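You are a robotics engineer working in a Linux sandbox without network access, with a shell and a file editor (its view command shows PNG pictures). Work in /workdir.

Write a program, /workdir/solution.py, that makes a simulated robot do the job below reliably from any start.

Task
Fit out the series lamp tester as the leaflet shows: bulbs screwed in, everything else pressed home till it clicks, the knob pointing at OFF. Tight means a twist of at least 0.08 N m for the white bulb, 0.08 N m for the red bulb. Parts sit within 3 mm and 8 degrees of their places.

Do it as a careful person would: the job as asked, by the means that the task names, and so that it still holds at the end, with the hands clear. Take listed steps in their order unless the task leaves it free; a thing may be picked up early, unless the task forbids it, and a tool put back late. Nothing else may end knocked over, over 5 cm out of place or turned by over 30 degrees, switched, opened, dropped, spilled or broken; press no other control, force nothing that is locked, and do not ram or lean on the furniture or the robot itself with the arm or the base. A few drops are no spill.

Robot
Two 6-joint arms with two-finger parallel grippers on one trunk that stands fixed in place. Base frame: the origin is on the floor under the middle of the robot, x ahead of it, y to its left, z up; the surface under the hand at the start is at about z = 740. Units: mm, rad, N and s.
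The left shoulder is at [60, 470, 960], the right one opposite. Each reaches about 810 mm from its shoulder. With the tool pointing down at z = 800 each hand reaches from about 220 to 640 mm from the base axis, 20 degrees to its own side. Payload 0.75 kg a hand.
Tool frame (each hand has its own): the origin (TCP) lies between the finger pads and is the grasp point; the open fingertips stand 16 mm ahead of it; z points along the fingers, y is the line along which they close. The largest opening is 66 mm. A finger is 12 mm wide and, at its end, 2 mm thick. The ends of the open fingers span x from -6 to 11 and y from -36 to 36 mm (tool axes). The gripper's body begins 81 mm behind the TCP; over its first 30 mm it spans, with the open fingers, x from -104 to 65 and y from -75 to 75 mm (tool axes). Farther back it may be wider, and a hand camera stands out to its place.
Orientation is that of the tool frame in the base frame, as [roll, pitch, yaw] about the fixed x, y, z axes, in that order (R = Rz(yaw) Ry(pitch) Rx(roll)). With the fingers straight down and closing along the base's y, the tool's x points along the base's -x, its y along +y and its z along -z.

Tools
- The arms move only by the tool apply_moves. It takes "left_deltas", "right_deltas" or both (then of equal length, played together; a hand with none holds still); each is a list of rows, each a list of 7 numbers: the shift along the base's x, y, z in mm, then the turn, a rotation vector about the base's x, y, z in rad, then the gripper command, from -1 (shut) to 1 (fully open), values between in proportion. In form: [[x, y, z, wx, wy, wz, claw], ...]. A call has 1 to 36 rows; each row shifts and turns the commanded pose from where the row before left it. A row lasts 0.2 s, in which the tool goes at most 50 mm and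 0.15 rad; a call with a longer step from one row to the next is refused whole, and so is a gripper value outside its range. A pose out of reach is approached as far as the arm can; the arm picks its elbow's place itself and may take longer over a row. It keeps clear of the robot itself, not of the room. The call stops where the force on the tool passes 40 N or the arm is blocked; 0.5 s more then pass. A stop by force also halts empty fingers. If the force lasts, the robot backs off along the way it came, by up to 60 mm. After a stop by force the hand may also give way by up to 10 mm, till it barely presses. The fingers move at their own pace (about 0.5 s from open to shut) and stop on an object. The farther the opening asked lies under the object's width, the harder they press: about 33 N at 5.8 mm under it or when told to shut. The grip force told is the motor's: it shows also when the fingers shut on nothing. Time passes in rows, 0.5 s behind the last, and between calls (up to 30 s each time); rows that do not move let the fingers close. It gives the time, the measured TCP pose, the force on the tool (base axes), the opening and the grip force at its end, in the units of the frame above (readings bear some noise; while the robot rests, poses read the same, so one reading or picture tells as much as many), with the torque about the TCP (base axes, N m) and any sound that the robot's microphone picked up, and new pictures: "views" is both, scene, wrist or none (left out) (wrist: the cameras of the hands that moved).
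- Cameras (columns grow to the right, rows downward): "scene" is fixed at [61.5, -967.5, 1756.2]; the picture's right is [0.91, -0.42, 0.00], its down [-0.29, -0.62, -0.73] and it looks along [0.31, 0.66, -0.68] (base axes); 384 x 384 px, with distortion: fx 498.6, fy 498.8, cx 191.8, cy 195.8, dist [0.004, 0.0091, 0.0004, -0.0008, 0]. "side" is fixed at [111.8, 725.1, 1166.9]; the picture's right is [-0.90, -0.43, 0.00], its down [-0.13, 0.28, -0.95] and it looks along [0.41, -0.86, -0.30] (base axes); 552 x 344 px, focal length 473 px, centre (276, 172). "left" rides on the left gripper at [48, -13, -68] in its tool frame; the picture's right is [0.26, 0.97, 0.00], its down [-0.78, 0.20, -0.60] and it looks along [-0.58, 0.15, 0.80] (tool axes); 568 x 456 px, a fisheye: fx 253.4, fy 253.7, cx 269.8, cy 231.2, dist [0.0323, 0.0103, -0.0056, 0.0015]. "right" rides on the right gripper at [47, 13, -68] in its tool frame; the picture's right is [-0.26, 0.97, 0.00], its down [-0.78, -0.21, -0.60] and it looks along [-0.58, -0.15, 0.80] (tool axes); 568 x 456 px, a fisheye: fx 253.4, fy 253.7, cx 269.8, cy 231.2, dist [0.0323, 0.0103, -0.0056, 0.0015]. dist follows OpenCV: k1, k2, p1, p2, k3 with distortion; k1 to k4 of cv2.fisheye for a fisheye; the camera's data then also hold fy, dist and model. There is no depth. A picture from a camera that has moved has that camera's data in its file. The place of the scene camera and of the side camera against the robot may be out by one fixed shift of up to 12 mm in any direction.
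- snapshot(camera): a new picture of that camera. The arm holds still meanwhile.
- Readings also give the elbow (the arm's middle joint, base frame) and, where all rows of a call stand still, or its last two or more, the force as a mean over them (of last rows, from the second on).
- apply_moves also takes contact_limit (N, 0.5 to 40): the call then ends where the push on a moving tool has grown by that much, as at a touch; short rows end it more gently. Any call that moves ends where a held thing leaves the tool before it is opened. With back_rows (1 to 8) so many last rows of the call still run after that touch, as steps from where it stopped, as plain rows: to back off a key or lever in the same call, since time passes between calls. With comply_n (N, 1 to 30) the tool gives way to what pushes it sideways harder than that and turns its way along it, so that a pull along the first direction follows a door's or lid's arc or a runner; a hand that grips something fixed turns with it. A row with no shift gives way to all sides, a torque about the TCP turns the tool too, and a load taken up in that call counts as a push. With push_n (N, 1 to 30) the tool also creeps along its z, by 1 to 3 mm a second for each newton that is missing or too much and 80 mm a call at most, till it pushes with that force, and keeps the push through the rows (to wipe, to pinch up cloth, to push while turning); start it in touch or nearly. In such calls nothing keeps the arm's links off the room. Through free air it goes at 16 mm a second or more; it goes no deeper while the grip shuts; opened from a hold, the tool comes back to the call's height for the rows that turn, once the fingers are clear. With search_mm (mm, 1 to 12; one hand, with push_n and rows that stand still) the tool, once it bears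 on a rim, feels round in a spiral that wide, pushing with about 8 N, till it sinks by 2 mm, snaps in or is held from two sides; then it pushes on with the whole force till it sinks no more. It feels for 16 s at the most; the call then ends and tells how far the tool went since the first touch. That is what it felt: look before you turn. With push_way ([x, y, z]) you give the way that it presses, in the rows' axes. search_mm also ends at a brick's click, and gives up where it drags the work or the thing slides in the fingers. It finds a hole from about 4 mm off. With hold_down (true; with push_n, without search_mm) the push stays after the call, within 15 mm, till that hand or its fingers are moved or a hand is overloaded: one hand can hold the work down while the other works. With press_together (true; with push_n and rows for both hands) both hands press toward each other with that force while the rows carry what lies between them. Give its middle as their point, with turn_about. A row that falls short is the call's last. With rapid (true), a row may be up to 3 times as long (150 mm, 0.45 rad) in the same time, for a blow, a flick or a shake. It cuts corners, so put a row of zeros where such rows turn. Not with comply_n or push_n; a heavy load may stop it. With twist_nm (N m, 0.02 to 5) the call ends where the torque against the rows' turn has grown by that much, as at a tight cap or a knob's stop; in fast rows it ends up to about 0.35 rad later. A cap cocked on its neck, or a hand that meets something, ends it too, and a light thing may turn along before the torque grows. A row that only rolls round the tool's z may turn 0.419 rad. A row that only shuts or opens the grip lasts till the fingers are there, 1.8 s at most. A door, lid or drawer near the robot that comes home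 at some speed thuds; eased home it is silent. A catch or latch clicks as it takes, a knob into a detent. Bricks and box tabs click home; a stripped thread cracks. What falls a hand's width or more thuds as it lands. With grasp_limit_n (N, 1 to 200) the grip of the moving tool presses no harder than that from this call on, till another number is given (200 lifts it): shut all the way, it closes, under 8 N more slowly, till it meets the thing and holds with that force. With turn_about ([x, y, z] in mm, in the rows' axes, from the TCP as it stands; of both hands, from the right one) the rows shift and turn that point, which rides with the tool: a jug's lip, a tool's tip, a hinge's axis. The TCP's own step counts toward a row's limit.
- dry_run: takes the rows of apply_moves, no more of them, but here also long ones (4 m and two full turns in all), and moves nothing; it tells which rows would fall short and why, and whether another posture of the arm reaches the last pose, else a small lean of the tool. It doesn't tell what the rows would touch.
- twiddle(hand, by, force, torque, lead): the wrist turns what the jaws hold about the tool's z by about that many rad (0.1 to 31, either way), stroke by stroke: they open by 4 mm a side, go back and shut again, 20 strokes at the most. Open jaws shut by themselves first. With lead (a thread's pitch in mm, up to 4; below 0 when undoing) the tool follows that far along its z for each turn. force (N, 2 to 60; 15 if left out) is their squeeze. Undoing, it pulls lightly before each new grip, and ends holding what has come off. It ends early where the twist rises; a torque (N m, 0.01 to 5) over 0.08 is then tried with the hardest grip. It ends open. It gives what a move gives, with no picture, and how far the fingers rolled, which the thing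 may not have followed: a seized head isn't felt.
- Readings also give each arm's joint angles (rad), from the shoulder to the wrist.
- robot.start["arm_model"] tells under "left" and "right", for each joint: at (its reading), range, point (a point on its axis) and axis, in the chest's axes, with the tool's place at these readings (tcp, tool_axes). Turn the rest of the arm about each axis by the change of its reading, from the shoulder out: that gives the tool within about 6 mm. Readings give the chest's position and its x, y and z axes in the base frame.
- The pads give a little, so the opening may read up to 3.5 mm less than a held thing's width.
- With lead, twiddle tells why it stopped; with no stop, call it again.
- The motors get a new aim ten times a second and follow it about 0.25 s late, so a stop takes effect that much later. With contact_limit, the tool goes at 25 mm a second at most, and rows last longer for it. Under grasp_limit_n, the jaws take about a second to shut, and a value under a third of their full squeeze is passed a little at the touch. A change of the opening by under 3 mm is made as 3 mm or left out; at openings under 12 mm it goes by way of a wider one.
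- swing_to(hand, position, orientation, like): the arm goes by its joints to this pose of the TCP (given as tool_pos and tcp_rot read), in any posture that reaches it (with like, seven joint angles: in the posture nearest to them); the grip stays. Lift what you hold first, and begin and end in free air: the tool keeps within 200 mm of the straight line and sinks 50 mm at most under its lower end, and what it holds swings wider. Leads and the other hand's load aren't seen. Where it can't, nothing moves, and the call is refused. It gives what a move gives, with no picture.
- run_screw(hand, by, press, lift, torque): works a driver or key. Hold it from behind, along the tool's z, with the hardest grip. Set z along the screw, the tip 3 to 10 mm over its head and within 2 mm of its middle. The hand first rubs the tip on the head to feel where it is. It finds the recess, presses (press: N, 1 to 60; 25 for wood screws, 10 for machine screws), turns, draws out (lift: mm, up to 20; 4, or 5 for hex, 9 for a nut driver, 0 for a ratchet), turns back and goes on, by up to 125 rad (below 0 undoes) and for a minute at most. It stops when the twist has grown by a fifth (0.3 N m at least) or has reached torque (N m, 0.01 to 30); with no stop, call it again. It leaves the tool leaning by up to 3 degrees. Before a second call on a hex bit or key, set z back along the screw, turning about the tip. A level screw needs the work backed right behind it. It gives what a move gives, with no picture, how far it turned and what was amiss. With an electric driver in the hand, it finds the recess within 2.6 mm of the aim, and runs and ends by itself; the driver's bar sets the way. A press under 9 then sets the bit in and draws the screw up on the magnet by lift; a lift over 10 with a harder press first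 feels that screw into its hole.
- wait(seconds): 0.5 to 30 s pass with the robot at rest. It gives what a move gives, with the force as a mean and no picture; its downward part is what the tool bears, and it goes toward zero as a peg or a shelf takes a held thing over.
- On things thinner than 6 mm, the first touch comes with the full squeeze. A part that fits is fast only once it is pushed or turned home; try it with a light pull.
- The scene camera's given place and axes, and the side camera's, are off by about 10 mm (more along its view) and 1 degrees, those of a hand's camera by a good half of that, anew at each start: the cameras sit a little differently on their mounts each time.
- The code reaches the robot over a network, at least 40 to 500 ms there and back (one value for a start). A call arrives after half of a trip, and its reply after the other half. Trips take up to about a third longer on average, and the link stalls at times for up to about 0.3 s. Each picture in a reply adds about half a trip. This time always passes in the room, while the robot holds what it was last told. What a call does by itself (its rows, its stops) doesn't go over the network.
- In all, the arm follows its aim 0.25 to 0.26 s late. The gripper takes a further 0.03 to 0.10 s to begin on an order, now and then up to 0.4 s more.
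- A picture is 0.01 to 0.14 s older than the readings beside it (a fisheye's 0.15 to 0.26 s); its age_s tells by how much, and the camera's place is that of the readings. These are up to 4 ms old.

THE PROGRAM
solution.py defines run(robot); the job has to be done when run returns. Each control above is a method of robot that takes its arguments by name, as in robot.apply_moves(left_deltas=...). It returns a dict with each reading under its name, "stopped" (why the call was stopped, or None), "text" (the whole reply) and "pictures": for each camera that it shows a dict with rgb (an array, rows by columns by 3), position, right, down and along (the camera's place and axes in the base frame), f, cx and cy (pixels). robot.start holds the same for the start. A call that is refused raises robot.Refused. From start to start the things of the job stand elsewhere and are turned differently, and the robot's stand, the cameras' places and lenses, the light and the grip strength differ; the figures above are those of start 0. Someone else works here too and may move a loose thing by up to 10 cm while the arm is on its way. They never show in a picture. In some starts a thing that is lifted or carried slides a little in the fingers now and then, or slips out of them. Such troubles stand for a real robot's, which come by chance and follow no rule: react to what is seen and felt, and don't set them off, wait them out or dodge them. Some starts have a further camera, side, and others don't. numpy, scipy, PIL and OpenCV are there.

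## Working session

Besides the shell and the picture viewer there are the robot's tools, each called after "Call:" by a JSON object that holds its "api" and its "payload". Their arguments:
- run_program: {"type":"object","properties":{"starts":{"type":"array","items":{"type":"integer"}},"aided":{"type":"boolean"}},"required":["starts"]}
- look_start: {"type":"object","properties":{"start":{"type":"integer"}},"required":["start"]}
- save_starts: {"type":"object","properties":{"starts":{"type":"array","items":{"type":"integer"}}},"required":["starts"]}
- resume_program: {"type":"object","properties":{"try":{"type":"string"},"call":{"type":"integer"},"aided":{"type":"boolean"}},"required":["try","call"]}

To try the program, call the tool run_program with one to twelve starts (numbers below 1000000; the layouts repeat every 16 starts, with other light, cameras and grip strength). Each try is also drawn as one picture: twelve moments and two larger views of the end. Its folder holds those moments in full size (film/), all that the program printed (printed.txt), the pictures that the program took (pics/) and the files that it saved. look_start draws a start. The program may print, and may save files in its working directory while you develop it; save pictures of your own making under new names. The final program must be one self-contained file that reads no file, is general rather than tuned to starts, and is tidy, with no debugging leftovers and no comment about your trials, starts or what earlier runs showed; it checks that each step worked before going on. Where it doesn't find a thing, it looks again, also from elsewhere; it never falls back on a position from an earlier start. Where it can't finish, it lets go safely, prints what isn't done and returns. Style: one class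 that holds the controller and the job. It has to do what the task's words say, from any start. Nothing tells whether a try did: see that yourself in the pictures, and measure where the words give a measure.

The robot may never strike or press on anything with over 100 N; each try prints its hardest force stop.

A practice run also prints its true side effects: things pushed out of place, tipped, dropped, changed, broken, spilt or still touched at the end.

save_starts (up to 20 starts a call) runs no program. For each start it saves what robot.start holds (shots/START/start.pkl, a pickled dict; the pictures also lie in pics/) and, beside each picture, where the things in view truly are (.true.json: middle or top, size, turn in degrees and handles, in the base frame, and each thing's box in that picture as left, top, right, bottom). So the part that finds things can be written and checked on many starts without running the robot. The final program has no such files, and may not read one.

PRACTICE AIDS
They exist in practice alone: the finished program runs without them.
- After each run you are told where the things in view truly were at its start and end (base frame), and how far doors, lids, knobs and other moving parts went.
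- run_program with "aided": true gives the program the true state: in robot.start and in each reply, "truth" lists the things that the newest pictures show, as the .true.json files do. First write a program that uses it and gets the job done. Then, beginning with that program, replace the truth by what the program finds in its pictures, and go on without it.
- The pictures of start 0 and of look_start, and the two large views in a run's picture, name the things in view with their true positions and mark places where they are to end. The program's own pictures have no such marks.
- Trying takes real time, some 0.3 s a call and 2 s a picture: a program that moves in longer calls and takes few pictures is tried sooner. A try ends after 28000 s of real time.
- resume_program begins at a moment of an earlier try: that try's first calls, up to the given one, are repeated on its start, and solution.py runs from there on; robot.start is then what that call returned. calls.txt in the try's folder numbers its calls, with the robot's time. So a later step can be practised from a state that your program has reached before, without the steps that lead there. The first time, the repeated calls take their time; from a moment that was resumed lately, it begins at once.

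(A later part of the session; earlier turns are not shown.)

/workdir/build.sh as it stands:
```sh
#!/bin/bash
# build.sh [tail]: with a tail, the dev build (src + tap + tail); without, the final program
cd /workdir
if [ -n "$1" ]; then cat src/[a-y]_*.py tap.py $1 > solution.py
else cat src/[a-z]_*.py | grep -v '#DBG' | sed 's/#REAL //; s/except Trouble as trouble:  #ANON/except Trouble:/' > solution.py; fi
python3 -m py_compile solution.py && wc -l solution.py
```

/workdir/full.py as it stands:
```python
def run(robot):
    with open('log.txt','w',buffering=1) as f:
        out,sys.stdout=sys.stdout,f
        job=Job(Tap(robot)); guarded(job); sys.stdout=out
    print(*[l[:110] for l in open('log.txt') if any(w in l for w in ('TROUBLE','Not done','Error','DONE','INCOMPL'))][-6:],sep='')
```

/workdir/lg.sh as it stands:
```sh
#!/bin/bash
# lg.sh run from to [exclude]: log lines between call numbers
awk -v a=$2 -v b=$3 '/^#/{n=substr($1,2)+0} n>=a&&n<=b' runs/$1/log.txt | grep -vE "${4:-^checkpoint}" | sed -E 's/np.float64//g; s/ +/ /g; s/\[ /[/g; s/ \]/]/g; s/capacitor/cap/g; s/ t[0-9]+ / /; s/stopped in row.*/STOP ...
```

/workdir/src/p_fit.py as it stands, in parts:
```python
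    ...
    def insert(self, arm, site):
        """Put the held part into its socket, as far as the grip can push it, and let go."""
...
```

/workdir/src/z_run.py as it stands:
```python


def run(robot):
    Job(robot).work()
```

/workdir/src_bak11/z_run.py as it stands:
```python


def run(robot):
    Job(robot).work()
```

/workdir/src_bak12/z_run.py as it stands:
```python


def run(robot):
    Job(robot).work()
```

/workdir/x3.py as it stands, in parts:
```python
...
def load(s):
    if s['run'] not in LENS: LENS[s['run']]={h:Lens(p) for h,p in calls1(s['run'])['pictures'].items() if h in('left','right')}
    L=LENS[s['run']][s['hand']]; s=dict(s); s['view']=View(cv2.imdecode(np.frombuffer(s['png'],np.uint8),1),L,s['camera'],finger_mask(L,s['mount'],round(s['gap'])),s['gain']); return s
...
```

```bash
cd /workdir && ./build.sh full.py && cat src/j_plan.py src/h_space.py src/e_hand.py
```

```text
2478 solution.py


# ---------------------------------------------------------------- planning grips

ROOM_TO_TAKE, ROOM_TO_LEAVE = 13.0, 8.0
ANYHOW = 6.0


class Grips:
    """The ways to hold a kind of part: the tool's poses in the part's frame, the widths held and the drawbacks.

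    The jaws may come askew to flat or straight sides, which turn to them as they shut: `skews` are such poses of the tool."""

    def __init__(self, kind):
        poses, widths, drawbacks = [], [], []
        for axis, points in kind.pinches:
            line = np.arange(0, 40, 0.1)
            width = round(2 * line[(kind.solid.distance(points[0] + line[:, None] * axis) > 0).argmax()])
            pitch, flip, depth, k = combinations(around(48 if len(points) > 8 else 24), (-1, 1), (12, 7), np.arange(len(points)))
            R = frame(axis, EZ) @ rot_z(pitch) @ rot_x(flip * np.pi / 2)
            T = pose(R, points[k] - TIP[0] * R[..., 0] - depth[:, None] * R[..., 2])
            skin = apply(inv(T), kind.skin)
            play = np.min([finger_distance(skin, min(width + room, 66)) for room in (3, ROOM_TO_TAKE)], (0, 2))
            free = play > -1.5
            drawback = (0.015 * depth + 0.012 * np.hypot(*points[k, :2].T) + 0.002 * np.abs(points[k, 2])
                        + 0.3 * (width > 50) + 0.3 * abs(axis[2]) + 0.4 * np.maximum(1 - play, 0))
            poses.append(T[free])
            widths.append(np.full(free.sum(), width))
            drawbacks.append(drawback[free])
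        self.poses, self.widths, self.drawbacks = map(np.concatenate, (poses, widths, drawbacks))
        tilt, yaw = combinations((0, -0.25, 0.25), (0, -0.33, 0.33)) if not kind.thread else np.zeros((2, 1))
        self.skews, self.skew_costs = at(*PADS) @ pose(rot_x(tilt) @ rot_z(yaw)) @ at(*-PADS), 2 * np.hypot(1.3 * tilt, yaw)

    def shun(self, grip):
        """Make a grip that has failed, and those like it, dearer."""
        self.drawbacks = self.drawbacks + 0.6 * (np.einsum("nij,ij->n", self.poses[:, :3, :3], self.poses[grip, :3, :3]) > 2.9)


def way_up(tool):
    """The steepest way for the open hand to leave what lies between its fingers."""
    return unit(EZ - tool[:3, 1] * tool[2, 1])


def hand_points(arm, width, room, thin=1):
    """Points on a hand that closes on, or opens from, this width, and the clearance that each of them needs."""
    points = np.r_[finger_points(min(width + room, 66)), finger_points(width)[:160:2], arm.body][::thin]
    return points, np.interp(-points[:, 2], [-12, 10, 80], [0.3, 1.5, 6.0])


def hardship(arm, tools, width, room, space, heaps, thin=1, slack=0.0):
    """For each pose of the tool: how awkward it is to bring the hand there from above; infinite where it can't be.

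    With slack, the fingers may graze things by so many mm, at a price."""
    cost = np.full(len(tools), np.inf)
    points, needs = hand_points(arm, width, room, thin)
    few = points[(points @ np.random.default_rng(0).normal(size=(3, 60))).argmax(0)]
    ok = np.flatnonzero((np.float32(tools[:, 2]) @ np.float32(np.c_[few, np.ones(len(few))].T)).min(1) > -slack)
    margin = arm.margin(arm.posture(tools[ok])) + 0.02 * slack
    ok, margin = ok[margin > 0], margin[margin > 0]
    margin = np.minimum(margin, arm.margin(arm.posture(shifted(tools[ok], 45 * EZ))) + 0.08 + 0.02 * slack)
    clear = space.clearance(tools[ok], points, needs)
    most, least = heaps.clearance(tools[ok], points[::2])
    cost[ok] = (2.0 * np.maximum(0.2 + 0.02 * slack - margin, 0) + 0.12 * np.maximum(3 - clear, 0) + 0.6 * np.maximum(-clear, 0)
                + 0.012 * np.clip(10 - most, 0, 40) + 0.06 * np.maximum(4 - least, 0)
                + 0.15 * (1 + tools[ok, 2, 2]) + 0.8 * np.abs(tools[ok, 2, 1]))
    cost[ok[(clear < -slack) | (margin < 0) | (least < -25)]] = np.inf
    return cost


def site_costs(arms, kind, grips, sites, room, space, heaps, thin=1, slack=0.0, skew=np.eye(4)):
    """By site, arm and grip: the least hardship over the part's like turns, and the turn that gives it."""
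    costs = np.full((len(sites), len(arms), len(grips.poses), len(kind.spins)), np.inf, np.float32)
    for width in np.unique(grips.widths):
        chosen = grips.widths == width
        held = kind.spins @ (grips.poses[chosen, None] @ skew)
        for k in range(0, len(sites), 12):
            tools = sites[k:k + 12, None, None] @ held
            level = np.abs(tools[..., 2, 1]) < (0.75 if thin == 1 else 0.1)
            for a, arm in enumerate(arms):
                cost = np.full(level.shape, np.inf)
                cost[level] = hardship(arm, tools[level], width, room, space, heaps, thin, slack)
                costs[k:k + 12, a, chosen] = cost
    return costs.min(-1), costs.argmin(-1)


def first_move(start, spare, goal, drawbacks, aside=False):
    """The cheapest way from the start to the goal over spare sites (at least one, if `aside`), given costs by (site,) arm and grip.

    Gives the arm and the grip of its first move, and the costs of the whole way by where that move ends:
    at a spare site, at the goal or, failing those, with the part put down anyhow."""
    ends, values = np.r_[spare, goal[None], np.zeros_like(goal)[None]], np.r_[np.full(len(spare), ANYHOW), 0, ANYHOW]
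    for _ in range(3):
        onward = (ends + values[:, None, None]).min(0) + drawbacks + 1.0
        values[:-2] = np.minimum((spare + onward).min((1, 2)), ANYHOW)
    values[-2] = np.inf if aside else 0
    totals = ends + values[:, None, None] + start + drawbacks + 1.0
    _, arm, grip = np.unravel_index(totals.argmin(), totals.shape)
    return arm, grip, totals[:, arm, grip]


class Plan(NamedTuple):
    """The next move of a part: the cost of its whole way, the grip's number, the tool's pose in the part's frame
    once the jaws are shut and its skew before, and the sites to which the part may go, the best first."""

    cost: float
    arm: Arm
    grip: int
    held: np.ndarray
    skew: np.ndarray
    sites: list


# ---------------------------------------------------------------- what is in the way

class Space:
    """The distance to the nearest thing, up to FAR, on a grid over the table."""

    CELL, FAR, CORNER, SHAPE = 2.0, 24.0, np.array([-340.0, -560.0, 0.0]), np.array([320, 560, 82])

    def __init__(self, grid=None):
        heights = np.minimum(np.arange(self.SHAPE[2]) * self.CELL, self.FAR)
        self.grid = np.broadcast_to((4 * heights).astype(np.int8), self.SHAPE).copy() if grid is None else grid.copy()

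    @classmethod
    def patches(cls, solid, T):
        """The distances round each piece of a thing, with their places in the grid."""
        patches = []
        for piece in solid.pieces:
            skin = apply(T, piece.skin(max(piece.reach / 3, 2.0)))
            low, high = (np.clip((corner - cls.CORNER) / cls.CELL, 0, cls.SHAPE).astype(int)
                         for corner in (skin.min(0) - cls.FAR, skin.max(0) + cls.FAR + 2 * cls.CELL))
            values = np.zeros(high - low, np.int8)
            cells = (np.indices((1, *values.shape[1:])).reshape(3, -1).T + low) * cls.CELL + cls.CORNER
            for i, layer in enumerate(values):
                distance = piece.distance(apply(inv(T), cells + i * cls.CELL * EX))
                layer.flat = np.round(4 * distance.clip(-cls.FAR, cls.FAR))
            patches.append((tuple(map(slice, low, high)), values))
        return patches

    def add(self, patches):
        for place, values in patches:
            np.minimum(self.grid[place], values, out=self.grid[place])
        return self

    def distance(self, P):
        cells = (P - self.CORNER.astype(P.dtype)) / P.dtype.type(self.CELL)
        x, y = (np.clip(cells[..., k] + 0.5, 0, self.SHAPE[k] - 1).astype(np.int32) for k in (0, 1))
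        z = np.clip(cells[..., 2], 0, self.SHAPE[2] - 1.001)
        index, share = (x * self.SHAPE[1] + y) * self.SHAPE[2] + z.astype(np.int32), z % 1
        return np.minimum((self.grid.take(index) * (1 - share) + self.grid.take(index + 1) * share) / 4, P[..., 2])

    def clearance(self, poses, points, needs=0.0):
        """For each pose: by how much the points clear everything, beyond what each needs."""
        chunks = np.array_split(poses.astype(np.float32), len(poses) * len(points) // 100000 + 1)
        return np.concatenate([(self.distance(apply(T, points.astype(np.float32))) - needs).min(1) for T in chunks])


class Heaps:
    """Whatever else stands or lies on the table. Views from above leave its height open, so there are two coarse
    grids of distances: to all that it may fill, and to a mound on its footprint."""

    CELL, CORNER, SHAPE = 7.0, np.array([-280.0, -644.0, 3.5]), np.array([100, 185, 44])
    X, Y = np.indices(SHAPE[:2]) * CELL + CORNER[:2, None, None]
    LEVELS = CORNER[2] + np.arange(SHAPE[2]) * CELL

    def __init__(self, heights, slopes=(3.5, 1.3)):
        inward = self.CELL * ndimage.distance_transform_edt(heights > 0)
        self.most, self.least = (self.field(self.LEVELS < np.minimum(heights, 5 + slope * inward)[..., None]) for slope in slopes)

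    @classmethod
    def unseen(cls):
        """A cautious guess, for the time before the table has been looked over."""
        behind, beside = np.clip(1.5 * (cls.X - 110), 0, 280), np.clip(2 * (np.abs(cls.Y) - 340), 0, 150)
        return cls(np.maximum(behind, beside) + 50 * (cls.X > -270), (9, 9))

    @classmethod
    def carved(cls, clues):
        """All that no view shows the bare table or the bench behind."""
        standing, heights = floor_height(cls.X, cls.Y) < PLATE, np.zeros_like(cls.X)
        for z in cls.LEVELS[cls.LEVELS > BOARD_TOP]:
            P = np.c_[cls.X[standing], cls.Y[standing], np.full(standing.sum(), z)]
            plain, other = np.zeros((2, len(P)))
            for clue in clues if len(P) else []:
                uv = clue.view.project(P) / 2
                shown = sample(clue.plain, uv) * (clue.shows(P, 12) & (sample(np.uint8(clue.blind), uv) == 0))
                plain, other = plain + (shown > 0.5), other + (shown < -0.5)
            standing[standing] = (other > 2.5 * plain) | (plain == 0) & (heights[standing] > 0)
            heights[standing] = z + 1
        return cls(ndimage.grey_closing(ndimage.grey_opening(heights, 3), 7))

    def field(self, filled):
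        filled[-1, -1, 0] = True
        outside, inside = (np.float32(ndimage.distance_transform_edt(cells)) for cells in (~filled, filled))
        return self.CELL * np.where(filled, 0.5 - inside, outside - 0.5)

    def clearance(self, poses, points):
        """For each pose: the points' least distances from the heaps at their largest and at their smallest."""
        found = []
        for T in np.array_split(np.float32(poses), len(poses) * len(points) // 100000 + 1):
            cells = ((apply(T, np.float32(points)) - self.CORNER) / self.CELL + 0.5).astype(int)
            cells = np.ravel_multi_index(np.moveaxis(cells, -1, 0), self.SHAPE, mode="clip")
            found.append([grid.ravel()[cells].min(1) for grid in (self.most, self.least)])
        return np.concatenate(found, 1)

    def distance(self, P):
        return self.clearance(pose(p=P.reshape(-1, 3)), np.zeros((1, 3)))[0].reshape(P.shape[:-1])


# ---------------------------------------------------------------- the hand

# Cross-sections of a finger in tool axes: z, least x, greatest x, thickness.
FINGER = np.array([[15.8, -2.3, 7.3, 1.6], [6.8, -5.8, 10.2, 2.4], [-3.2, -9.1, 11.0, 8.4], [-15.2, -13.4, 13.6, 12.1],
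                   [-27.2, -17.7, 16.2, 16.0], [-36.2, -20.8, 17.1, 20.4], [-41.2, -22.7, 21.8, 20.2],
                   [-46.2, -24.4, 26.4, 19.1], [-51.2, -26.3, 26.7, 19.7], [-56.2, -26.7, 24.5, 19.6],
                   [-71.2, -23.6, 20.1, 19.3], [-82.0, -23.6, 20.1, 19.3]])
TIP, PADS = np.array([2.5, 0.0, 15.8]), np.array([2.5, 0.0, 8.0])
FINGER_LEAN = 0.099


def finger_corners(gap, side):
    z, x0, x1, thick = FINGER.T
    inner = gap / 2 + 0.14 + FINGER_LEAN * (TIP[2] - z)
    return np.stack([np.c_[x, side * y, z] for x, y in ((x0, inner), (x1, inner), (x1, inner + thick), (x0, inner + thick))], 1)


def finger_mask(lens, mount, gap):
    """The pixels that the fingers cover."""
    mask = np.zeros((lens.height, lens.width), np.uint8)
    for side in (-1, 1):
        C = finger_corners(gap, side)
        C = np.concatenate([np.linspace(a, b, 3, endpoint=False) for a, b in zip(C, C[1:])] + [C[-1:]])
        rings = np.concatenate([np.linspace(C[:, k], C[:, (k + 1) % 4], 4, endpoint=False, axis=1) for k in range(4)], 1)
        U = np.round(lens.project(apply(inv(mount), rings)) * 16).astype(np.int32)
        V = np.roll(U, 1, 1)
        for quad in np.stack([U[:-1], V[:-1], V[1:], U[1:]], 2).reshape(-1, 4, 2):
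            cv2.fillConvexPoly(mask, quad, 1, 8, 4)
    return mask


def finger_edges(gap):
    """Points along the edges of the fingers' front parts, with their tangents."""
    points, ways = [], []
    t = spaced(6, 1)[:, None, None]
    for side in (-1, 1):
        C = finger_corners(gap, side)
        runs = [(C[:9, 0], C[1:10, 0]), (C[:7, 1], C[1:8, 1]), (C[:7, 2], C[1:8, 2]), (C[0], np.roll(C[0], 1, 0))]
        for a, b in runs:
            points.append((a + (b - a) * t).reshape(-1, 3))
            ways.append((b - a + 0 * t).reshape(-1, 3))
    return np.concatenate(points), unit(np.concatenate(ways))


def finger_points(gap):
    points = []
    for side in (-1, 1):
        C = finger_corners(gap, side).reshape(len(FINGER), -1)
        for z in np.r_[TIP[2]:-10:-3.2, -13:-82:-7.5]:
            ring = np.array([np.interp(-z, -FINGER[:, 0], c) for c in C.T]).reshape(4, 3)
            for a, b in zip(ring, np.roll(ring, 1, 0)):
                points.append(np.linspace(a, b, int(np.linalg.norm(b - a) / (4.5 if z > -10 else 9)) + 1, endpoint=False))
    return np.concatenate(points)


def finger_distance(P, gap):
    """Roughly how far points in the tool's frame are from the fingers."""
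    x, y, z = np.moveaxis(P, -1, 0)
    x0, x1, thick = (np.interp(-z, -FINGER[:, 0], column) for column in FINGER.T[1:])
    inside = np.abs(y) - gap / 2 - FINGER_LEAN * (TIP[2] - z)
    return np.max([x0 - x, x - x1, -inside, inside - thick, z - TIP[2]], 0)


def body_points(side):
    """Points on the gripper's rail, its two cameras and the wrist."""
    body = Solid([Box(-7.5, 0, -100, -70, 65, 150, BLACK), Box(52, -14 * side, -92, -64, 28, 28, BLACK),
                  Box(-82, 0, -132, -92, 44, 46, BLACK), Box(-10, 0, -210, -100, 80, 70, BLACK)])
    points = np.concatenate([piece.skin(step) for piece, step in zip(body.pieces, (15, 14, 16, 28))])
    return points[body.distance(points) > -1]
```

Call:
{"api": "run_program", "payload": {"starts": [91,107], "aided": true}}

```text
start 91: the program ran to its end; ended at 1874 s after 874 calls; force stops 4, the hardest at 46 N; side effects: none; picture: runs/038_start91/film.png
truly, at the start (base frame, mm): white bulb middle [574.0, 332.0, 768.0], turned 177.0 degrees; red bulb middle [749.0, 302.0, 760.0], turned 106.0 degrees; china fuse carrier middle [630.0, -140.0, 768.0], turned -90.0 degrees; china fuse carrier middle [473.0, -165.0, 774.0], turned 115.0 degrees; yellow test capacitor middle [368.0, 448.0, 753.0], turned -36.0 degrees; blue test capacitor middle [486.0, 330.0, 764.0], turned -107.0 degrees; green test capacitor middle [324.0, 482.0, 758.0], turned -10.0 degrees; black shorting link middle [453.0, -257.0, 755.0], turned 7.0 degrees; black shorting link middle [655.0, -246.0, 755.0], turned 87.0 degrees; black shorting link middle [445.0, -182.0, 755.0], turned 24.0 degrees; regulator knob middle [583.0, -248.0, 758.0], turned -40.0 degrees; orange neon lens middle [638.0,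 -286.0, 748.0], turned 165.0 degrees; series lamp tester middle [560.0, 85.0, 782.0], turned -90.0 degrees; tester job board middle [560.0, 85.0, 753.0], turned -90.0 degrees; blue work t-shirt middle [527.0, -412.0, 784.0], its own corners (two of the hem, then the upper outer ends) [[433.0, -420.0, 743.0], [537.0, -394.0, 742.0], [446.0, -537.0, 752.0], [459.0, -353.0, 741.0]], the middle of its top edge [636.0, -444.0, 744.0], 12% lying open
truly, at the end (base frame, mm): white bulb middle [608.0, 202.0, 831.0], turned 75.0 degrees; red bulb middle [610.0, 127.0, 831.0], turned 61.0 degrees; china fuse carrier middle [610.0, 42.0, 810.0], turned -89.0 degrees; china fuse carrier middle [611.0, -28.0, 810.0], turned -89.0 degrees; yellow test capacitor middle [511.0, 211.0, 815.0], turned 29.0 degrees; blue test capacitor middle [512.0, 161.0, 815.0], turned 36.0 degrees; green test capacitor middle [513.0, 106.0, 815.0], turned 80.0 degrees; black shorting link middle [547.0, 41.0, 810.0], turned 91.0 degrees; black shorting link middle [477.0, 40.0, 810.0], turned 90.0 degrees; black shorting link middle [512.0, 41.0, 810.0], turned 91.0 degrees; regulator knob middle [505.0, -32.0, 802.0], turned -90.0 degrees; orange neon lens middle [562.0, 84.0, 801.0], turned 126.0 degrees; blue work t-shirt middle [527.0, -412.0, 784.0], its own corners (two of the hem, then the upper outer ends) [[433.0, -420.0, 743.0], [537.0, -394.0, 742.0], [446.0, -537.0, 752.0], [459.0, -353.0, 741.0]], the middle of its top edge [636.0, -444.0, 744.0], 12% lying open
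#101 t216 TROUBLE it is no longer where it was | F [ 3.  -3.8 -2.4] 30.8  
#261 t553 TROUBLE the fingers did not get round it | F [1.8 0.8 1.5] 37.1 stopped in row 2 (right hand): the f#332 t704 TROUBLE the fingers did not close on it | F [-3.1 -2.4  1.7] 51.9  
#343 t729 TROUBLE the fingers did not close on it | F [-5.  -2.9  2.2] 51.5  
DONE MB 297 cpu 123 t 1874.4

start 107: the program ran to its end; ended at 1849 s after 823 calls; force stops 0; side effects: none; picture: runs/038_start107/film.png
truly, at the start (base frame, mm): white bulb middle [574.0, 332.0, 768.0], turned 177.0 degrees; red bulb middle [749.0, 302.0, 760.0], turned 106.0 degrees; china fuse carrier middle [630.0, -140.0, 768.0], turned -90.0 degrees; china fuse carrier middle [473.0, -165.0, 774.0], turned 115.0 degrees; yellow test capacitor middle [368.0, 448.0, 753.0], turned -36.0 degrees; blue test capacitor middle [486.0, 330.0, 764.0], turned -107.0 degrees; green test capacitor middle [324.0, 482.0, 758.0], turned -10.0 degrees; black shorting link middle [453.0, -257.0, 755.0], turned 7.0 degrees; black shorting link middle [655.0, -246.0, 755.0], turned 87.0 degrees; black shorting link middle [445.0, -182.0, 755.0], turned 24.0 degrees; regulator knob middle [583.0, -248.0, 758.0], turned -40.0 degrees; orange neon lens middle [638.0, -286.0, 748.0], turned 165.0 degrees; series lamp tester middle [560.0, 85.0, 782.0], turned -90.0 degrees; tester job board middle [560.0, 85.0, 753.0], turned -90.0 degrees
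truly, at the end (base frame, mm): white bulb middle [612.0, 200.0, 831.0], turned -16.0 degrees; red bulb middle [613.0, 125.0, 831.0], turned 34.0 degrees; china fuse carrier middle [611.0, 40.0, 810.0], turned -90.0 degrees; china fuse carrier middle [611.0, -30.0, 810.0], turned -90.0 degrees; yellow test capacitor middle [514.0, 209.0, 816.0], turned 27.0 degrees; blue test capacitor middle [515.0, 159.0, 815.0], turned -29.0 degrees; green test capacitor middle [516.0, 104.0, 815.0], turned 82.0 degrees; black shorting link middle [549.0, 39.0, 810.0], turned 90.0 degrees; black shorting link middle [479.0, 39.0, 810.0], turned 90.0 degrees; black shorting link middle [514.0, 39.0, 810.0], turned 89.0 degrees; regulator knob middle [506.0, -34.0, 802.0], turned -87.0 degrees; orange neon lens middle [565.0, 81.0, 801.0], turned 74.0 degrees; blue work t-shirt middle [527.0, -412.0, 784.0], its own corners (two of the hem, then the upper outer ends) [[433.0, -420.0, 743.0], [537.0, -394.0, 742.0], [446.0, -537.0, 752.0], [459.0, -353.0, 741.0]], the middle of its top edge [636.0, -444.0, 744.0], 12% lying open
DONE MB 295 cpu 107 t 1849.0
```

```bash
cd /workdir && ./lg.sh 038_start91 250 275 "^checkpoint|rocked|push" 170; grep -n "stopped" runs/038_start91/log.txt | cut -c1-220 | head; echo; for r in 038_start91 038_start107; do awk '/== red bulb/{f=1} /strokes/{f=0} f' runs/$r/log.txt | sed -E 's/np.float64//g; s/ +/ /g; s/\[ /[/g; s/ \]/]/g; s/ t[0-9]+ / /' | cut -c1-160 | head -40; echo; done
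```

```text
#250 inspected [('link', 0.44)] (err [-0. -0. 1.] tilt 91/90) | F [-2.2 -3.1 0.8] 65.9 
#250 plan link 2.95 right [0.22 0.13 -0.97] [False, False] | F [-2.2 -3.1 0.8] 65.9 
#253 before the grip [0.22 -0.06 0.13 0. -0. -0.01] 0.46 0.86 0.59 | F [-0.9 -0. 1.3] 37.1 
#261 at the grip [9.33 13.04 30.78] 0.07 | F [1.8 0.8 1.5] 37.1 STOP
#261 TROUBLE the fingers did not get round it | F [1.8 0.8 1.5] 37.1 STOP
#266 inspected [('link', 0.6)] (err [-0. -0. 1.] tilt 93/90) | F [0.7 0.4 1.5] 65.9 
#266 plan link 3.04 right [0.21 0.15 -0.97] [False, False] | F [0.7 0.4 1.5] 65.9 
#268 before the grip [0.22 -0.02 0.05 0. 0. -0.] 0.48 0.88 0.60 | F [-3.2 -2. 1.1] 37.1 
#270 at the grip [0.93 -0.47 0.49] 0.00 | F [1. 0.4 1.1] 37.1 
#271 gap 23.00 24 | F [0. -0.9 2.6] 23.0 
#273 in hand [-1.21 0.68 0.3 -0.02 -0.02 0.03] 0.60 (err [-1. -1. -0.] tilt 92/90) | F [0. 0.2 -2.5] 23.0 
88:#261 t553 at the grip [ 9.33 13.04 30.78] 0.07 | F [1.8 0.8 1.5] 37.1 stopped in row 2 (right hand): the force on the tool passed its limit  
89:#261 t553 TROUBLE the fingers did not get round it | F [1.8 0.8 1.5] 37.1 stopped in row 2 (right hand): the force on the tool passed its limit  
337:#766 t1623 turned [ 0.58  1.01 -1.42] 0.02 | F [ 2.4 -0.4  3.1] 42.5 stopped in row 16 (left hand): the torque grew by the amount asked; th 
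374:#853 t1837 turned [1.1  0.54 1.01] 2.00 | F [-3.5  3.2 -2.9] 42.5 stopped in row 3 (left hand): the torque grew by the amount asked; the 

== red bulb [52. 40.] MB 297 cpu 113
#660 inspected [('red bulb', 0.42)] (err [1. -0. 0.] tilt 79/78) | F [5. -2. -3.2] 65.9 
#660 plan red bulb 3.05 left [0.67 -0.13 -0.73] [False, False] | F [5. -2. -3.2] 65.9 
#662 before the grip [0.22 -0.55 0.06 0. 0. -0.01] 0.54 0.76 0.00 | F [-8.3 1.4 1.1] 57.7 
#665 at the grip [-0.81 -0.05 -0.36] 0.01 | F [-8.2 2.6 2.4] 57.7 
#666 gap 42.50 45 | F [-4.3 1.5 1.5] 42.5 
#668 in hand [-0.76 -1.12 0.88 -0. -0.01 -0.01] 0.00 (err [0. -1. 0.] tilt 80/78) | F [9.9 -2.8 -2.8] 42.5 
#670 in hand [-0.05 0.04 -0.36 0. -0.02 0.] 0.39 (err [-1. 1. 0.] tilt 77/76) | F [0.4 0.6 0.9] 42.5 
#672 set down [-190. 75. 22.38] [-1.43 0.81 -1.33] | F [-2.5 2.1 4.2] 42.5 
#679 inspected [('red bulb', 0.54)] (err [-0. -0. -1.] tilt 79/78) | F [-1. 1.5 -1.1] 65.5 
#679 plan red bulb 1.22 left [-0.05 0.55 -0.83] [True] | F [-1. 1.5 -1.1] 65.5 
#682 before the grip [-0.51 0.37 0.31 -0.01 -0. -0.] 0.63 0.76 0.57 | F [-2.9 3.4 1.] 57.7 
#684 at the grip [-0.21 0.45 -0.47] 0.01 | F [0.9 -1. 1.] 57.7 
#685 gap 41.70 45 | F [0.2 -1.1 2.5] 41.7 
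#687 in hand [0.85 0.12 -0.03 -0. -0. -0.] 0.60 (err [-1. 0. -1.] tilt 78/78) | F [0.6 -1.2 -2.7] 41.7 
#689 in hand [2.16 -0.1 -1.26 0. -0.05 0.] 0.56 (err [-0. -0. -2.] tilt 3/0) | F [-6.9 2.4 0.2] 41.3 
#691 in hand [0.05 0.05 0.11 0. -0. -0.] 0.53 (err [-1. 0. -1.] tilt 0/3) | F [0.8 -0.7 1.2] 41.3 
#694 touch [1.27 0.75 5.86] | F [-0.4 0.3 1.6] 41.3 
#695 push 7 3 [-0.06 -1.28 3.98] 0.01 | F [-5.9 3.1 7.3] 41.3 
#696 eased [0.99 -0.78 3.88] | F [-0.4 0.9 0.4] 41.3 

== red bulb [52. 40.] MB 295 cpu 96
#588 inspected [('red bulb', 0.37)] (err [0. 0. 0.] tilt 80/78) | F [5.4 -2. -2.9] 65.9 
#590 inspected [('red bulb', 0.37)] (err [0. 0. -0.] tilt 78/78) | F [-3.2 -0.2 2.1] 65.9 
#590 plan red bulb 3.03 left [0.66 -0.17 -0.73] [False, False] | F [-3.2 -0.2 2.1] 65.9 
#593 before the grip [0.41 0. -0.29 -0. 0.02 -0.01] 0.57 0.80 0.00 | F [-7.6 2. 1.2] 58.0 
#600 at the grip [1.22 -1.4 -0.71] 0.01 | F [-0.6 0.1 0.4] 58.0 
#601 gap 42.50 45 | F [-3.4 0.9 0.9] 42.5 
#603 in hand [0.47 -1. 0.33 0. -0. 0.] 0.00 (err [0. 1. 0.] tilt 80/79) | F [8.9 -2.4 -2.8] 42.5 
#605 in hand [0.02 -0.34 -0.16 0. -0. 0.01] 0.42 (err [-0. 0. -1.] tilt 77/75) | F [-2.2 3.8 0.8] 42.5 
#607 set down [-190. 75. 22.38] [0.47 -0.94 0.47] | F [-1.2 2.1 1.6] 42.5 
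#614 inspected [('red bulb', 0.45)] (err [-1. -1. -0.] tilt 80/78) | F [5.2 -4.4 -1.1] 65.5 
#614 plan red bulb 1.23 left [0.12 -0.56 -0.82] [True] | F [5.2 -4.4 -1.1] 65.5 
#616 before the grip [0.57 -0.44 -0.51 0.01 0. -0.] 0.50 0.76 0.52 | F [2.6 -2.2 -1.4] 57.6 
#619 at the grip [-0.3 -0.82 0.37] 0.00 | F [-0.1 -0.6 -2.] 57.6 
#620 gap 41.80 45 | F [-0.2 -0.3 -0.4] 41.8 
#622 in hand [0.24 0.22 -1.51 -0. -0. 0.] 0.55 (err [-1. -1. 0.] tilt 79/78) | F [2. -1.3 -2.8] 41.8 
#624 in hand [-0.05 0.07 0.54 -0. -0. -0.] 0.59 (err [-1. 0. -2.] tilt 0/0) | F [-2.4 0.9 0.6] 41.8 
#626 in hand [-0.07 0.05 0.24 0. -0. -0.] 0.53 (err [-0. 1. -2.] tilt 1/1) | F [-0.6 -0.2 1.4] 41.8 
#629 touch [1.15 0.87 3.61] | F [-3.8 1.7 1.1] 41.8 
#630 push 7 3 [0.28 -1.72 2.27] 0.00 | F [-7.4 3.6 7.9] 41.8 
#631 eased [0.74 -0.25 -1.02] | F [-2. 1. 0.7] 41.8 
```

```bash
cd /workdir && ls runs/037_start91/pics | grep png | tail -50 | tr '\n' ' '; sed -n '600,682p' runs/037_start91/calls.txt | awk '{printf "%s:%s%s ", $1,$2,substr($4,1,1)}'; python3 - <<'EOF'
import json
d=json.load(open('/workdir/runs/037_start91/pics/738_left.json')); print(d)
EOF
```

```text
589_left.png 591_left.png 593_left.png 603_left.png 614_left.png 616_left.png 618_left.png 620_left.png 622_left.png 625_left.png 628_left.png 634_left.png 636_left.png 638_left.png 649_left.png 651_left.png 653_left.png 655_left.png 657_left.png 663_left.png 665_left.png 667_left.png 678_left.png 680_left.png 682_left.png 684_left.png 686_left.png 688_left.png 690_left.png 696_left.png 698_left.png 700_left.png 703_left.png 705_left.png 707_left.png 709_left.png 711_left.png 713_left.png 715_left.png 717_left.png 719_left.png 721_left.png 723_left.png 725_left.png 727_left.png 729_left.png 731_left.png 733_left.png 735_left.png 738_left.png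 600:1249.3a 601:1249.4s 602:1257.0a 603:1257.0s 604:1258.6a 605:1259.8a 606:1261.4a 607:1262.6a 608:1264.7a 609:1264.8s 610:1270.7a 611:1270.8s 612:1272.8a 613:1272.9s 614:1274.8a 615:1282.7a 616:1284.3a 617:1285.9a 618:1287.5a 619:1288.8a 620:1290.0a 621:1291.4a 622:1293.7a 623:1293.8s 624:1298.0a 625:1298.1s 626:1301.7a 627:1301.8s 628:1306.8a 629:1306.9s 630:1314.2a 631:1314.3s 632:1319.6a 633:1319.7s 634:1326.0a 635:1326.1s 636:1327.6a 637:1329.2a 638:1330.9a 639:1332.8a 640:1337.9a 641:1338.0s 642:1343.8a 643:1343.9s 644:1350.8a 645:1350.9s 646:1355.4a 647:1355.5s 648:1357.8a 649:1358.0s 650:1361.3a 651:1361.4s 652:1366.2a 653:1366.3s 654:1370.6a 655:1370.7s 656:1376.3a 657:1376.4s 658:1378.9a 659:1379.0s 660:1385.0a 661:1385.1s 662:1387.5a 663:1387.6s 664:1393.8a 665:1393.9s 666:1397.2a 667:1397.3s 668:1404.3a 669:1404.4s 670:1406.8a 671:1406.9s 672:1413.9a 673:1414.0s 674:1417.2a 675:1417.3s 676:1423.5a 677:1423.6s 678:1426.0a 679:1426.1s 680:1432.3a 681:1432.4s 682:1438.8a {'position': [723.8, 318.7, 901.5], 'right': [0.5503, -0.6483, 0.5261], 'down': [-0.8344, -0.4041, 0.3748], 'along': [-0.0304, -0.6453, -0.7633], 'f': 253.4, 'cx': 269.8, 'cy': 231.2, 'fy': 253.7, 'dist': [0.0323, 0.0103, -0.0056, 0.0015], 'model': 'fisheye', 'age_s': 0.16}
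```

```bash
cd /workdir && cat > m1.py <<'EOF'
import sys,glob,cv2,numpy as np
run=sys.argv[1]; lo,hi=map(int,sys.argv[2:4]); cols=int(sys.argv[4]) if len(sys.argv)>4 else 5
fs=sorted((int(f.split('/')[-1].split('_')[0]),f) for f in glob.glob(f'runs/{run}/pics/*.png'))
fs=[(n,f) for n,f in fs if lo<=n<=hi]
w=1400//cols; h=int(w*456/568); ims=[]
for n,f in fs:
    im=cv2.resize(cv2.imread(f),(w,h),interpolation=cv2.INTER_AREA); cv2.putText(im,str(n),(3,15),0,0.5,(0,255,255),1); ims.append(im)
while len(ims)%cols: ims.append(0*ims[0])
cv2.imwrite('v/a.png',np.vstack([np.hstack(ims[i:i+cols]) for i in range(0,len(ims),cols)]))
EOF
python3 m1.py 037_start91 649 703 5; python3 - <<'EOF'
import glob
fs=sorted(int(f.split('/')[-1].split('_')[0]) for f in glob.glob('/workdir/runs/037_start91/pics/*.png'))
calls=[l.split() for l in open('/workdir/runs/037_start91/calls.txt')]
sn=[int(c[0]) for c in calls if c[3]=='snapshot']
print(len(fs),len(sn)); fs=fs[-len(sn):]
last=0
for a,b in zip(fs,sn):
    if a-b!=last: print('call',b,'pic',a,'t',calls[b-1][1],end='; '); last=a-b
EOF
```

```text
203 199
call 4 pic 5 t 9.4; call 10 pic 12 t 16.5; call 14 pic 17 t 23.4; call 16 pic 20 t 30.2; call 20 pic 25 t 36.6; call 27 pic 34 t 55.4; call 33 pic 41 t 62.1; call 37 pic 46 t 70.3; call 41 pic 51 t 76.3; call 45 pic 56 t 84.5; call 49 pic 61 t 90.5; call 53 pic 66 t 96.3; call 57 pic 71 t 102.6; call 62 pic 77 t 118.0; call 64 pic 80 t 120.1; call 70 pic 87 t 131.8; call 77 pic 95 t 164.3; call 79 pic 98 t 170.0; call 88 pic 108 t 184.4; call 90 pic 111 t 189.8; call 98 pic 120 t 207.5; call 102 pic 125 t 215.9; call 111 pic 135 t 228.2; call 125 pic 150 t 252.9; call 127 pic 153 t 256.4; call 132 pic 159 t 272.7; call 139 pic 167 t 287.4; call 153 pic 182 t 307.9; call 162 pic 192 t 320.3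; call 168 pic 199 t 339.0; call 177 pic 209 t 358.3; call 189 pic 222 t 389.6; call 199 pic 233 t 405.9; call 211 pic 246 t 432.3; call 227 pic 263 t 464.7; call 243 pic 280 t 497.7; call 248 pic 286 t 511.6; call 263 pic 302 t 541.1; call 270 pic 310 t 570.6; call 287 pic 328 t 607.5; call 304 pic 346 t 645.2; call 317 pic 360 t 679.2; call 346 pic 390 t 729.3; call 362 pic 407 t 755.4; call 383 pic 429 t 796.4; call 407 pic 454 t 840.1; call 429 pic 477 t 884.5; call 450 pic 499 t 934.4; call 474 pic 524 t 984.4; call 499 pic 550 t 1038.8; call 530 pic 582 t 1097.2; call 561 pic 614 t 1156.5; call 595 pic 649 t 1237.8; call 623 pic 678 t 1293.8; call 647 pic 703 t 1355.5; call 681 pic 738 t 1432.4; 
```

View /workdir/v/a.png

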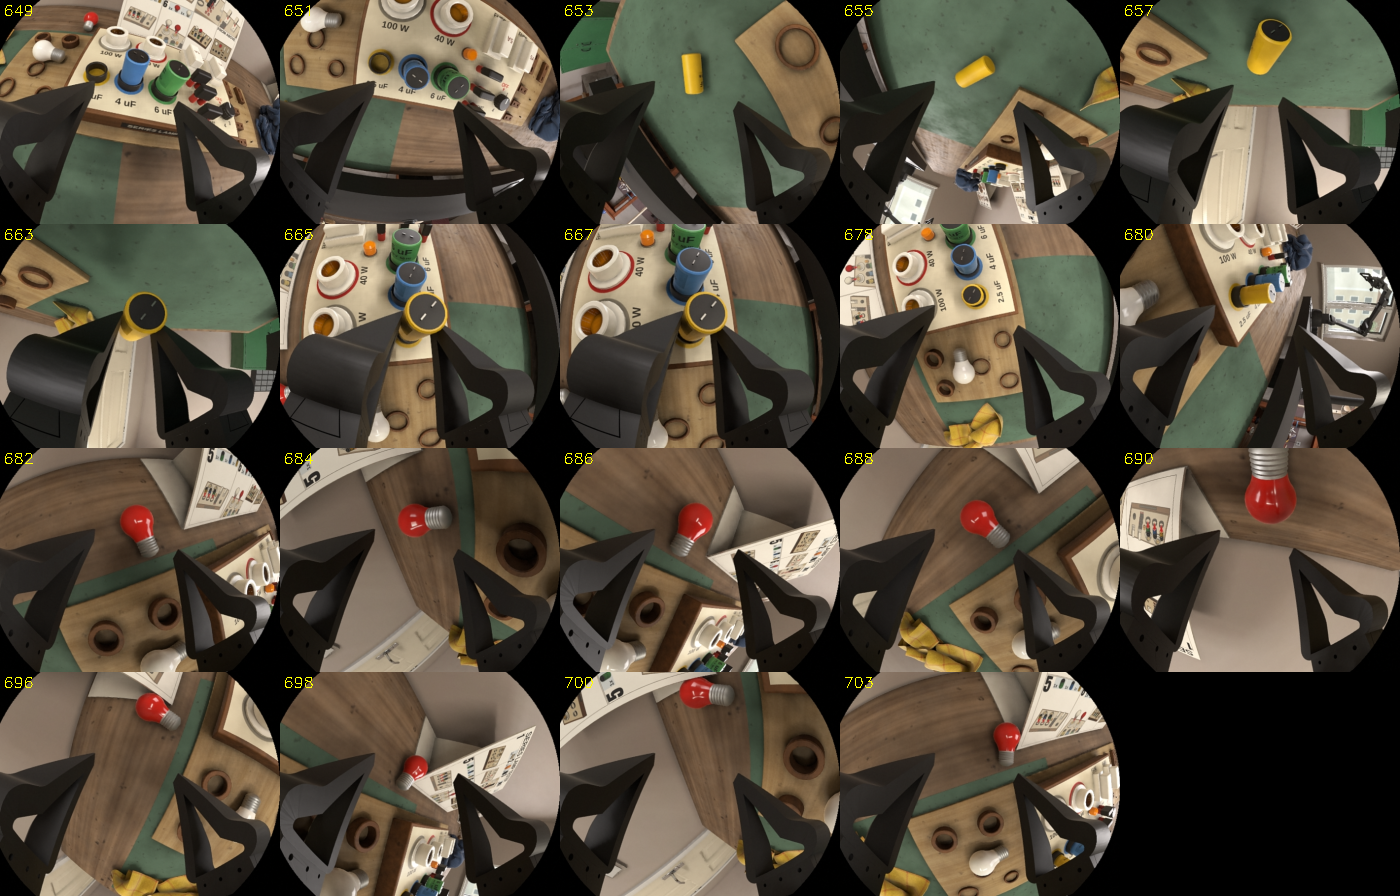

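```bash
cd /workdir && cat dev.py | head -60; cat e3.py; python3 - <<'EOF'
import sys; sys.path.insert(0,'/workdir')
import pickle,numpy as np
f=open('/workdir/runs/038_start91/calls.pkl','rb'); n=-1
while True:
    try: name,kw,out=pickle.load(f)
    except EOFError: break
    if name=='note': continue
    n+=1
    if 252<=n<=271 and name=='apply_moves':
        print(n,len(kw['right_deltas']),out['right_tool_pos'],out['right_tcp_rot'],out['right_contact_force'],out['right_ft_torque'],out['stopped'],out.get('heard',''))
    if n in(253,268): print([(t['name'][:12],t['centre'],t.get('tilt'),t['yaw']) for t in out['truth'] if 'centre' in t and abs(t['centre'][1]+190)<90 and t['centre'][0]<560])
EOF
```

```text
import glob,pickle,json,sys,os
open('/tmp/src_all.py','w').write(''.join(open(f).read() for f in sorted(glob.glob('/workdir/src/[a-z]_*.py')))+open('/workdir/tap.py').read()); exec(compile(open('/tmp/src_all.py').read(),'/tmp/src_all.py','exec'))
from mon import mon
np.set_printoptions(suppress=True,linewidth=200,precision=2)
def campose(p):
    R=np.c_[p['right'],p['down'],p['along']]; U,_,V=np.linalg.svd(R); return pose(U@V,p['position'])
def toolpose(r,h): return pose(Rotation.from_euler('xyz',r[h+'_tcp_rot']).as_matrix(),r[h+'_tool_pos'])
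def snaps(run): return [e for e in pickle.load(open(f'/workdir/runs/{run}/log.pkl','rb')) if e[0]=='snap']
def ortho(pic,T,z,x0,x1,y0,y1,s):
    L=Lens(pic); X,Y=np.meshgrid(np.arange(x1,x0,-1/s),np.arange(y1,y0,-1/s),indexing='ij')
    uv=L.project(apply(inv(T),np.stack([X,Y,X*0+z],-1))).astype(np.float32)
    return cv2.remap(pic['rgb'][...,::-1].copy(),uv[...,0],uv[...,1],cv2.INTER_CUBIC)
def calls(run):
    out=[]
    with open(f'/workdir/runs/{run}/calls.pkl','rb') as f:
        while True:
            try: e=pickle.load(f)
            except (EOFError,pickle.UnpicklingError): return out
            if e[2] and e[2].get('pictures'):
                for p in e[2]['pictures'].values(): p['rgb']=cv2.imdecode(np.frombuffer(p['rgb'],np.uint8),1)
            out.append(e)
class Done(BaseException): pass
class Replay:
    class Refused(Exception): pass
    def __init__(s,run,stop=10**9):
        s.c=[e for e in calls(run) if e[0]!='note']; s.start=s.c[0][2]; s.n=0; s.stop=stop
    def note(s,*a): pass
    def __getattr__(s,name):
        def call(**kw):
            s.n+=1
            if s.n>=min(len(s.c),s.stop): raise Done()
            assert s.c[s.n][0]==name,(s.n,name,s.c[s.n][0]); return s.c[s.n][2]
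        return call
def loadviews(run):
    lens={h:Lens(p) for h,p in calls1(run)['pictures'].items() if h in('left','right')}; V=[]
    for h,png,cam,f,gain,found in pickle.load(open(f'/workdir/runs/{run}/views.pkl','rb')):
        v=View(cv2.imdecode(np.frombuffer(png,np.uint8),1),lens[h],cam,np.unpackbits(f).reshape(456,568),gain); v.hand=h; v.found=found; V.append(v)
    return V
def calls1(run):
    e=pickle.load(open(f'/workdir/runs/{run}/calls.pkl','rb'))[2]
    for p in e['pictures'].values(): p['rgb']=cv2.imdecode(np.frombuffer(p['rgb'],np.uint8),1)
    return e
def draw(v,things,s=1,box=None,only=None):
    im=cv2.resize(np.clip(v.image/64,0,255).astype(np.uint8)[...,::-1],None,fx=s,fy=s,interpolation=cv2.INTER_CUBIC)
    for k in (range(len(things)) if only is None else only):
        e=v.edges([things[k]]+things[:k]+things[k+1:],2,3.0 if s<3 else 2.0)
        for u in e.uv: cv2.circle(im,tuple(int(round((c+.5)*s-.5)) for c in u),0 if s<3 else 1,(255,0,255),-1)
    if box is not None:
        c,r=box; u,w=v.project(np.array(c,float)); im=cv2.getRectSubPix(im,(2*r*s,2*r*s),((u+.5)*s,(w+.5)*s))
    return im
def shots(run,by=None,lo=0,hi=10**9):
    """the snaps of a replayed run (rp.py)"""
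    lens={h:Lens(p) for h,p in calls1(run)['pictures'].items() if h in('left','right')}
    with open(f'/workdir/runs/{run}/snaps.pkl','rb') as f:
        while True:
            try: s=pickle.load(f)
            except EOFError: return
            if lo<=s['n']<=hi and (by is None or by in s['by']):
                L=lens[s['hand']]; s['view']=View(cv2.imdecode(np.frombuffer(s['png'],np.uint8),1),L,s['camera'],finger_mask(L,s['mount'],round(s['gap'])),s['gain']); yield s
"""e3.py RUN:N ... raw pictures of calls"""
from dev import *
ims=[];lab=[]
for a in sys.argv[1:]:
    run,ns=a.split(':'); ns=list(map(int,ns.split(','))); n=-1
    with open(f'/workdir/runs/{run}/calls.pkl','rb') as f:
        while n<max(ns):
            e=pickle.load(f)
            if e[0]=='note': continue
            n+=1
            if n in ns:
                for p in (e[2].get('pictures') or {}).values():
                    im=cv2.imdecode(np.frombuffer(p['rgb'],np.uint8),1)[...,::-1]; ims.append(cv2.resize((255*(im/255)**0.8).astype(np.uint8),(426,342))); lab.append(f'{run[-2:]}#{n}')
mon(ims,'v/a.png',3,labels=lab)
252 3 [441.2, -190.4, 813.7] [-3.13, -0.26, 0.4] [-2.1, 0.0, 1.0] [0.03, -0.06, -0.01] None 
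[('china fuse c', [471.0, -166.0, 774.0], 108, 90.0), ('black shorti', [444.0, -182.0, 755.0], 90, 25.0)]
254 4 [443.3, -185.7, 798.3] [-3.122, -0.285, 0.394] [-5.4, -1.1, 14.5] [0.24, 0.12, 0.16] None 
255 3 [444.5, -184.8, 797.8] [-3.12, -0.286, 0.382] [-7.7, -2.3, 22.8] [0.49, 0.14, 0.17] None 
256 3 [445.7, -183.8, 797.9] [-3.124, -0.295, 0.392] [-8.4, -2.0, 27.7] [0.64, 0.12, 0.1] None 
257 7 [446.7, -181.0, 798.4] [-3.119, -0.307, 0.399] [0.3, 0.0, 1.9] [0.0, 0.06, 0.04] stopped in row 4 (right hand): the force on the tool passed its limit at 45 N (the readings are from after the stop); the commanded pose is now the measured one 
258 5 [448.0, -179.9, 798.2] [-3.116, -0.316, 0.393] [1.6, 0.6, 0.3] [-0.02, 0.07, -0.01] stopped in row 5 (right hand): the force on the tool passed its limit at 46 N (the readings are from after the stop); the commanded pose is now the measured one 
259 5 [449.3, -179.1, 798.0] [-3.108, -0.323, 0.391] [1.6, 1.2, 0.9] [-0.05, 0.04, 0.01] stopped in row 5 (right hand): the force on the tool passed its limit at 40 N (the readings are from after the stop); the commanded pose is now the measured one 
260 5 [450.3, -178.7, 797.6] [-3.11, -0.327, 0.389] [-13.5, -8.9, 34.9] [0.64, 0.16, 0.25] None 
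261 5 [450.2, -178.2, 798.0] [-3.108, -0.328, 0.389] [1.8, 0.8, 1.5] [-0.04, 0.05, 0.05] stopped in row 2 (right hand): the force on the tool passed its limit at 44 N (the readings are from after the stop); the commanded pose is now the measured one 
262 4 [448.8, -179.6, 838.7] [-3.11, -0.319, 0.389] [-0.6, 0.3, -2.3] [0.01, -0.04, 0.03] None 
263 4 [429.2, -204.0, 842.7] [3.134, -0.387, 0.483] [3.2, 2.9, -1.8] [0.02, 0.02, 0.01] None 
265 17 [376.9, -176.8, 810.6] [2.314, 0.358, 1.894] [-0.4, 0.7, 0.5] [-0.02, 0.05, -0.02] None 
267 18 [442.4, -194.0, 812.9] [-3.107, -0.25, 0.386] [-3.3, -1.9, 1.4] [-0.06, 0.01, -0.03] None 
[('china fuse c', [480.0, -165.0, 772.0], 90, 121.0), ('black shorti', [444.0, -182.0, 755.0], 90, 25.0)]
269 4 [443.6, -192.1, 788.5] [-3.098, -0.253, 0.372] [0.5, -0.5, 2.7] [-0.02, 0.07, 0.04] None 
270 5 [442.9, -191.6, 768.6] [-3.103, -0.255, 0.38] [0.8, 0.1, 1.6] [-0.03, 0.02, 0.05] None 
271 2 [442.5, -191.5, 768.1] [-3.102, -0.253, 0.377] [-0.1, 0.7, 3.5] [0.01, -0.04, 0.02] None 
```

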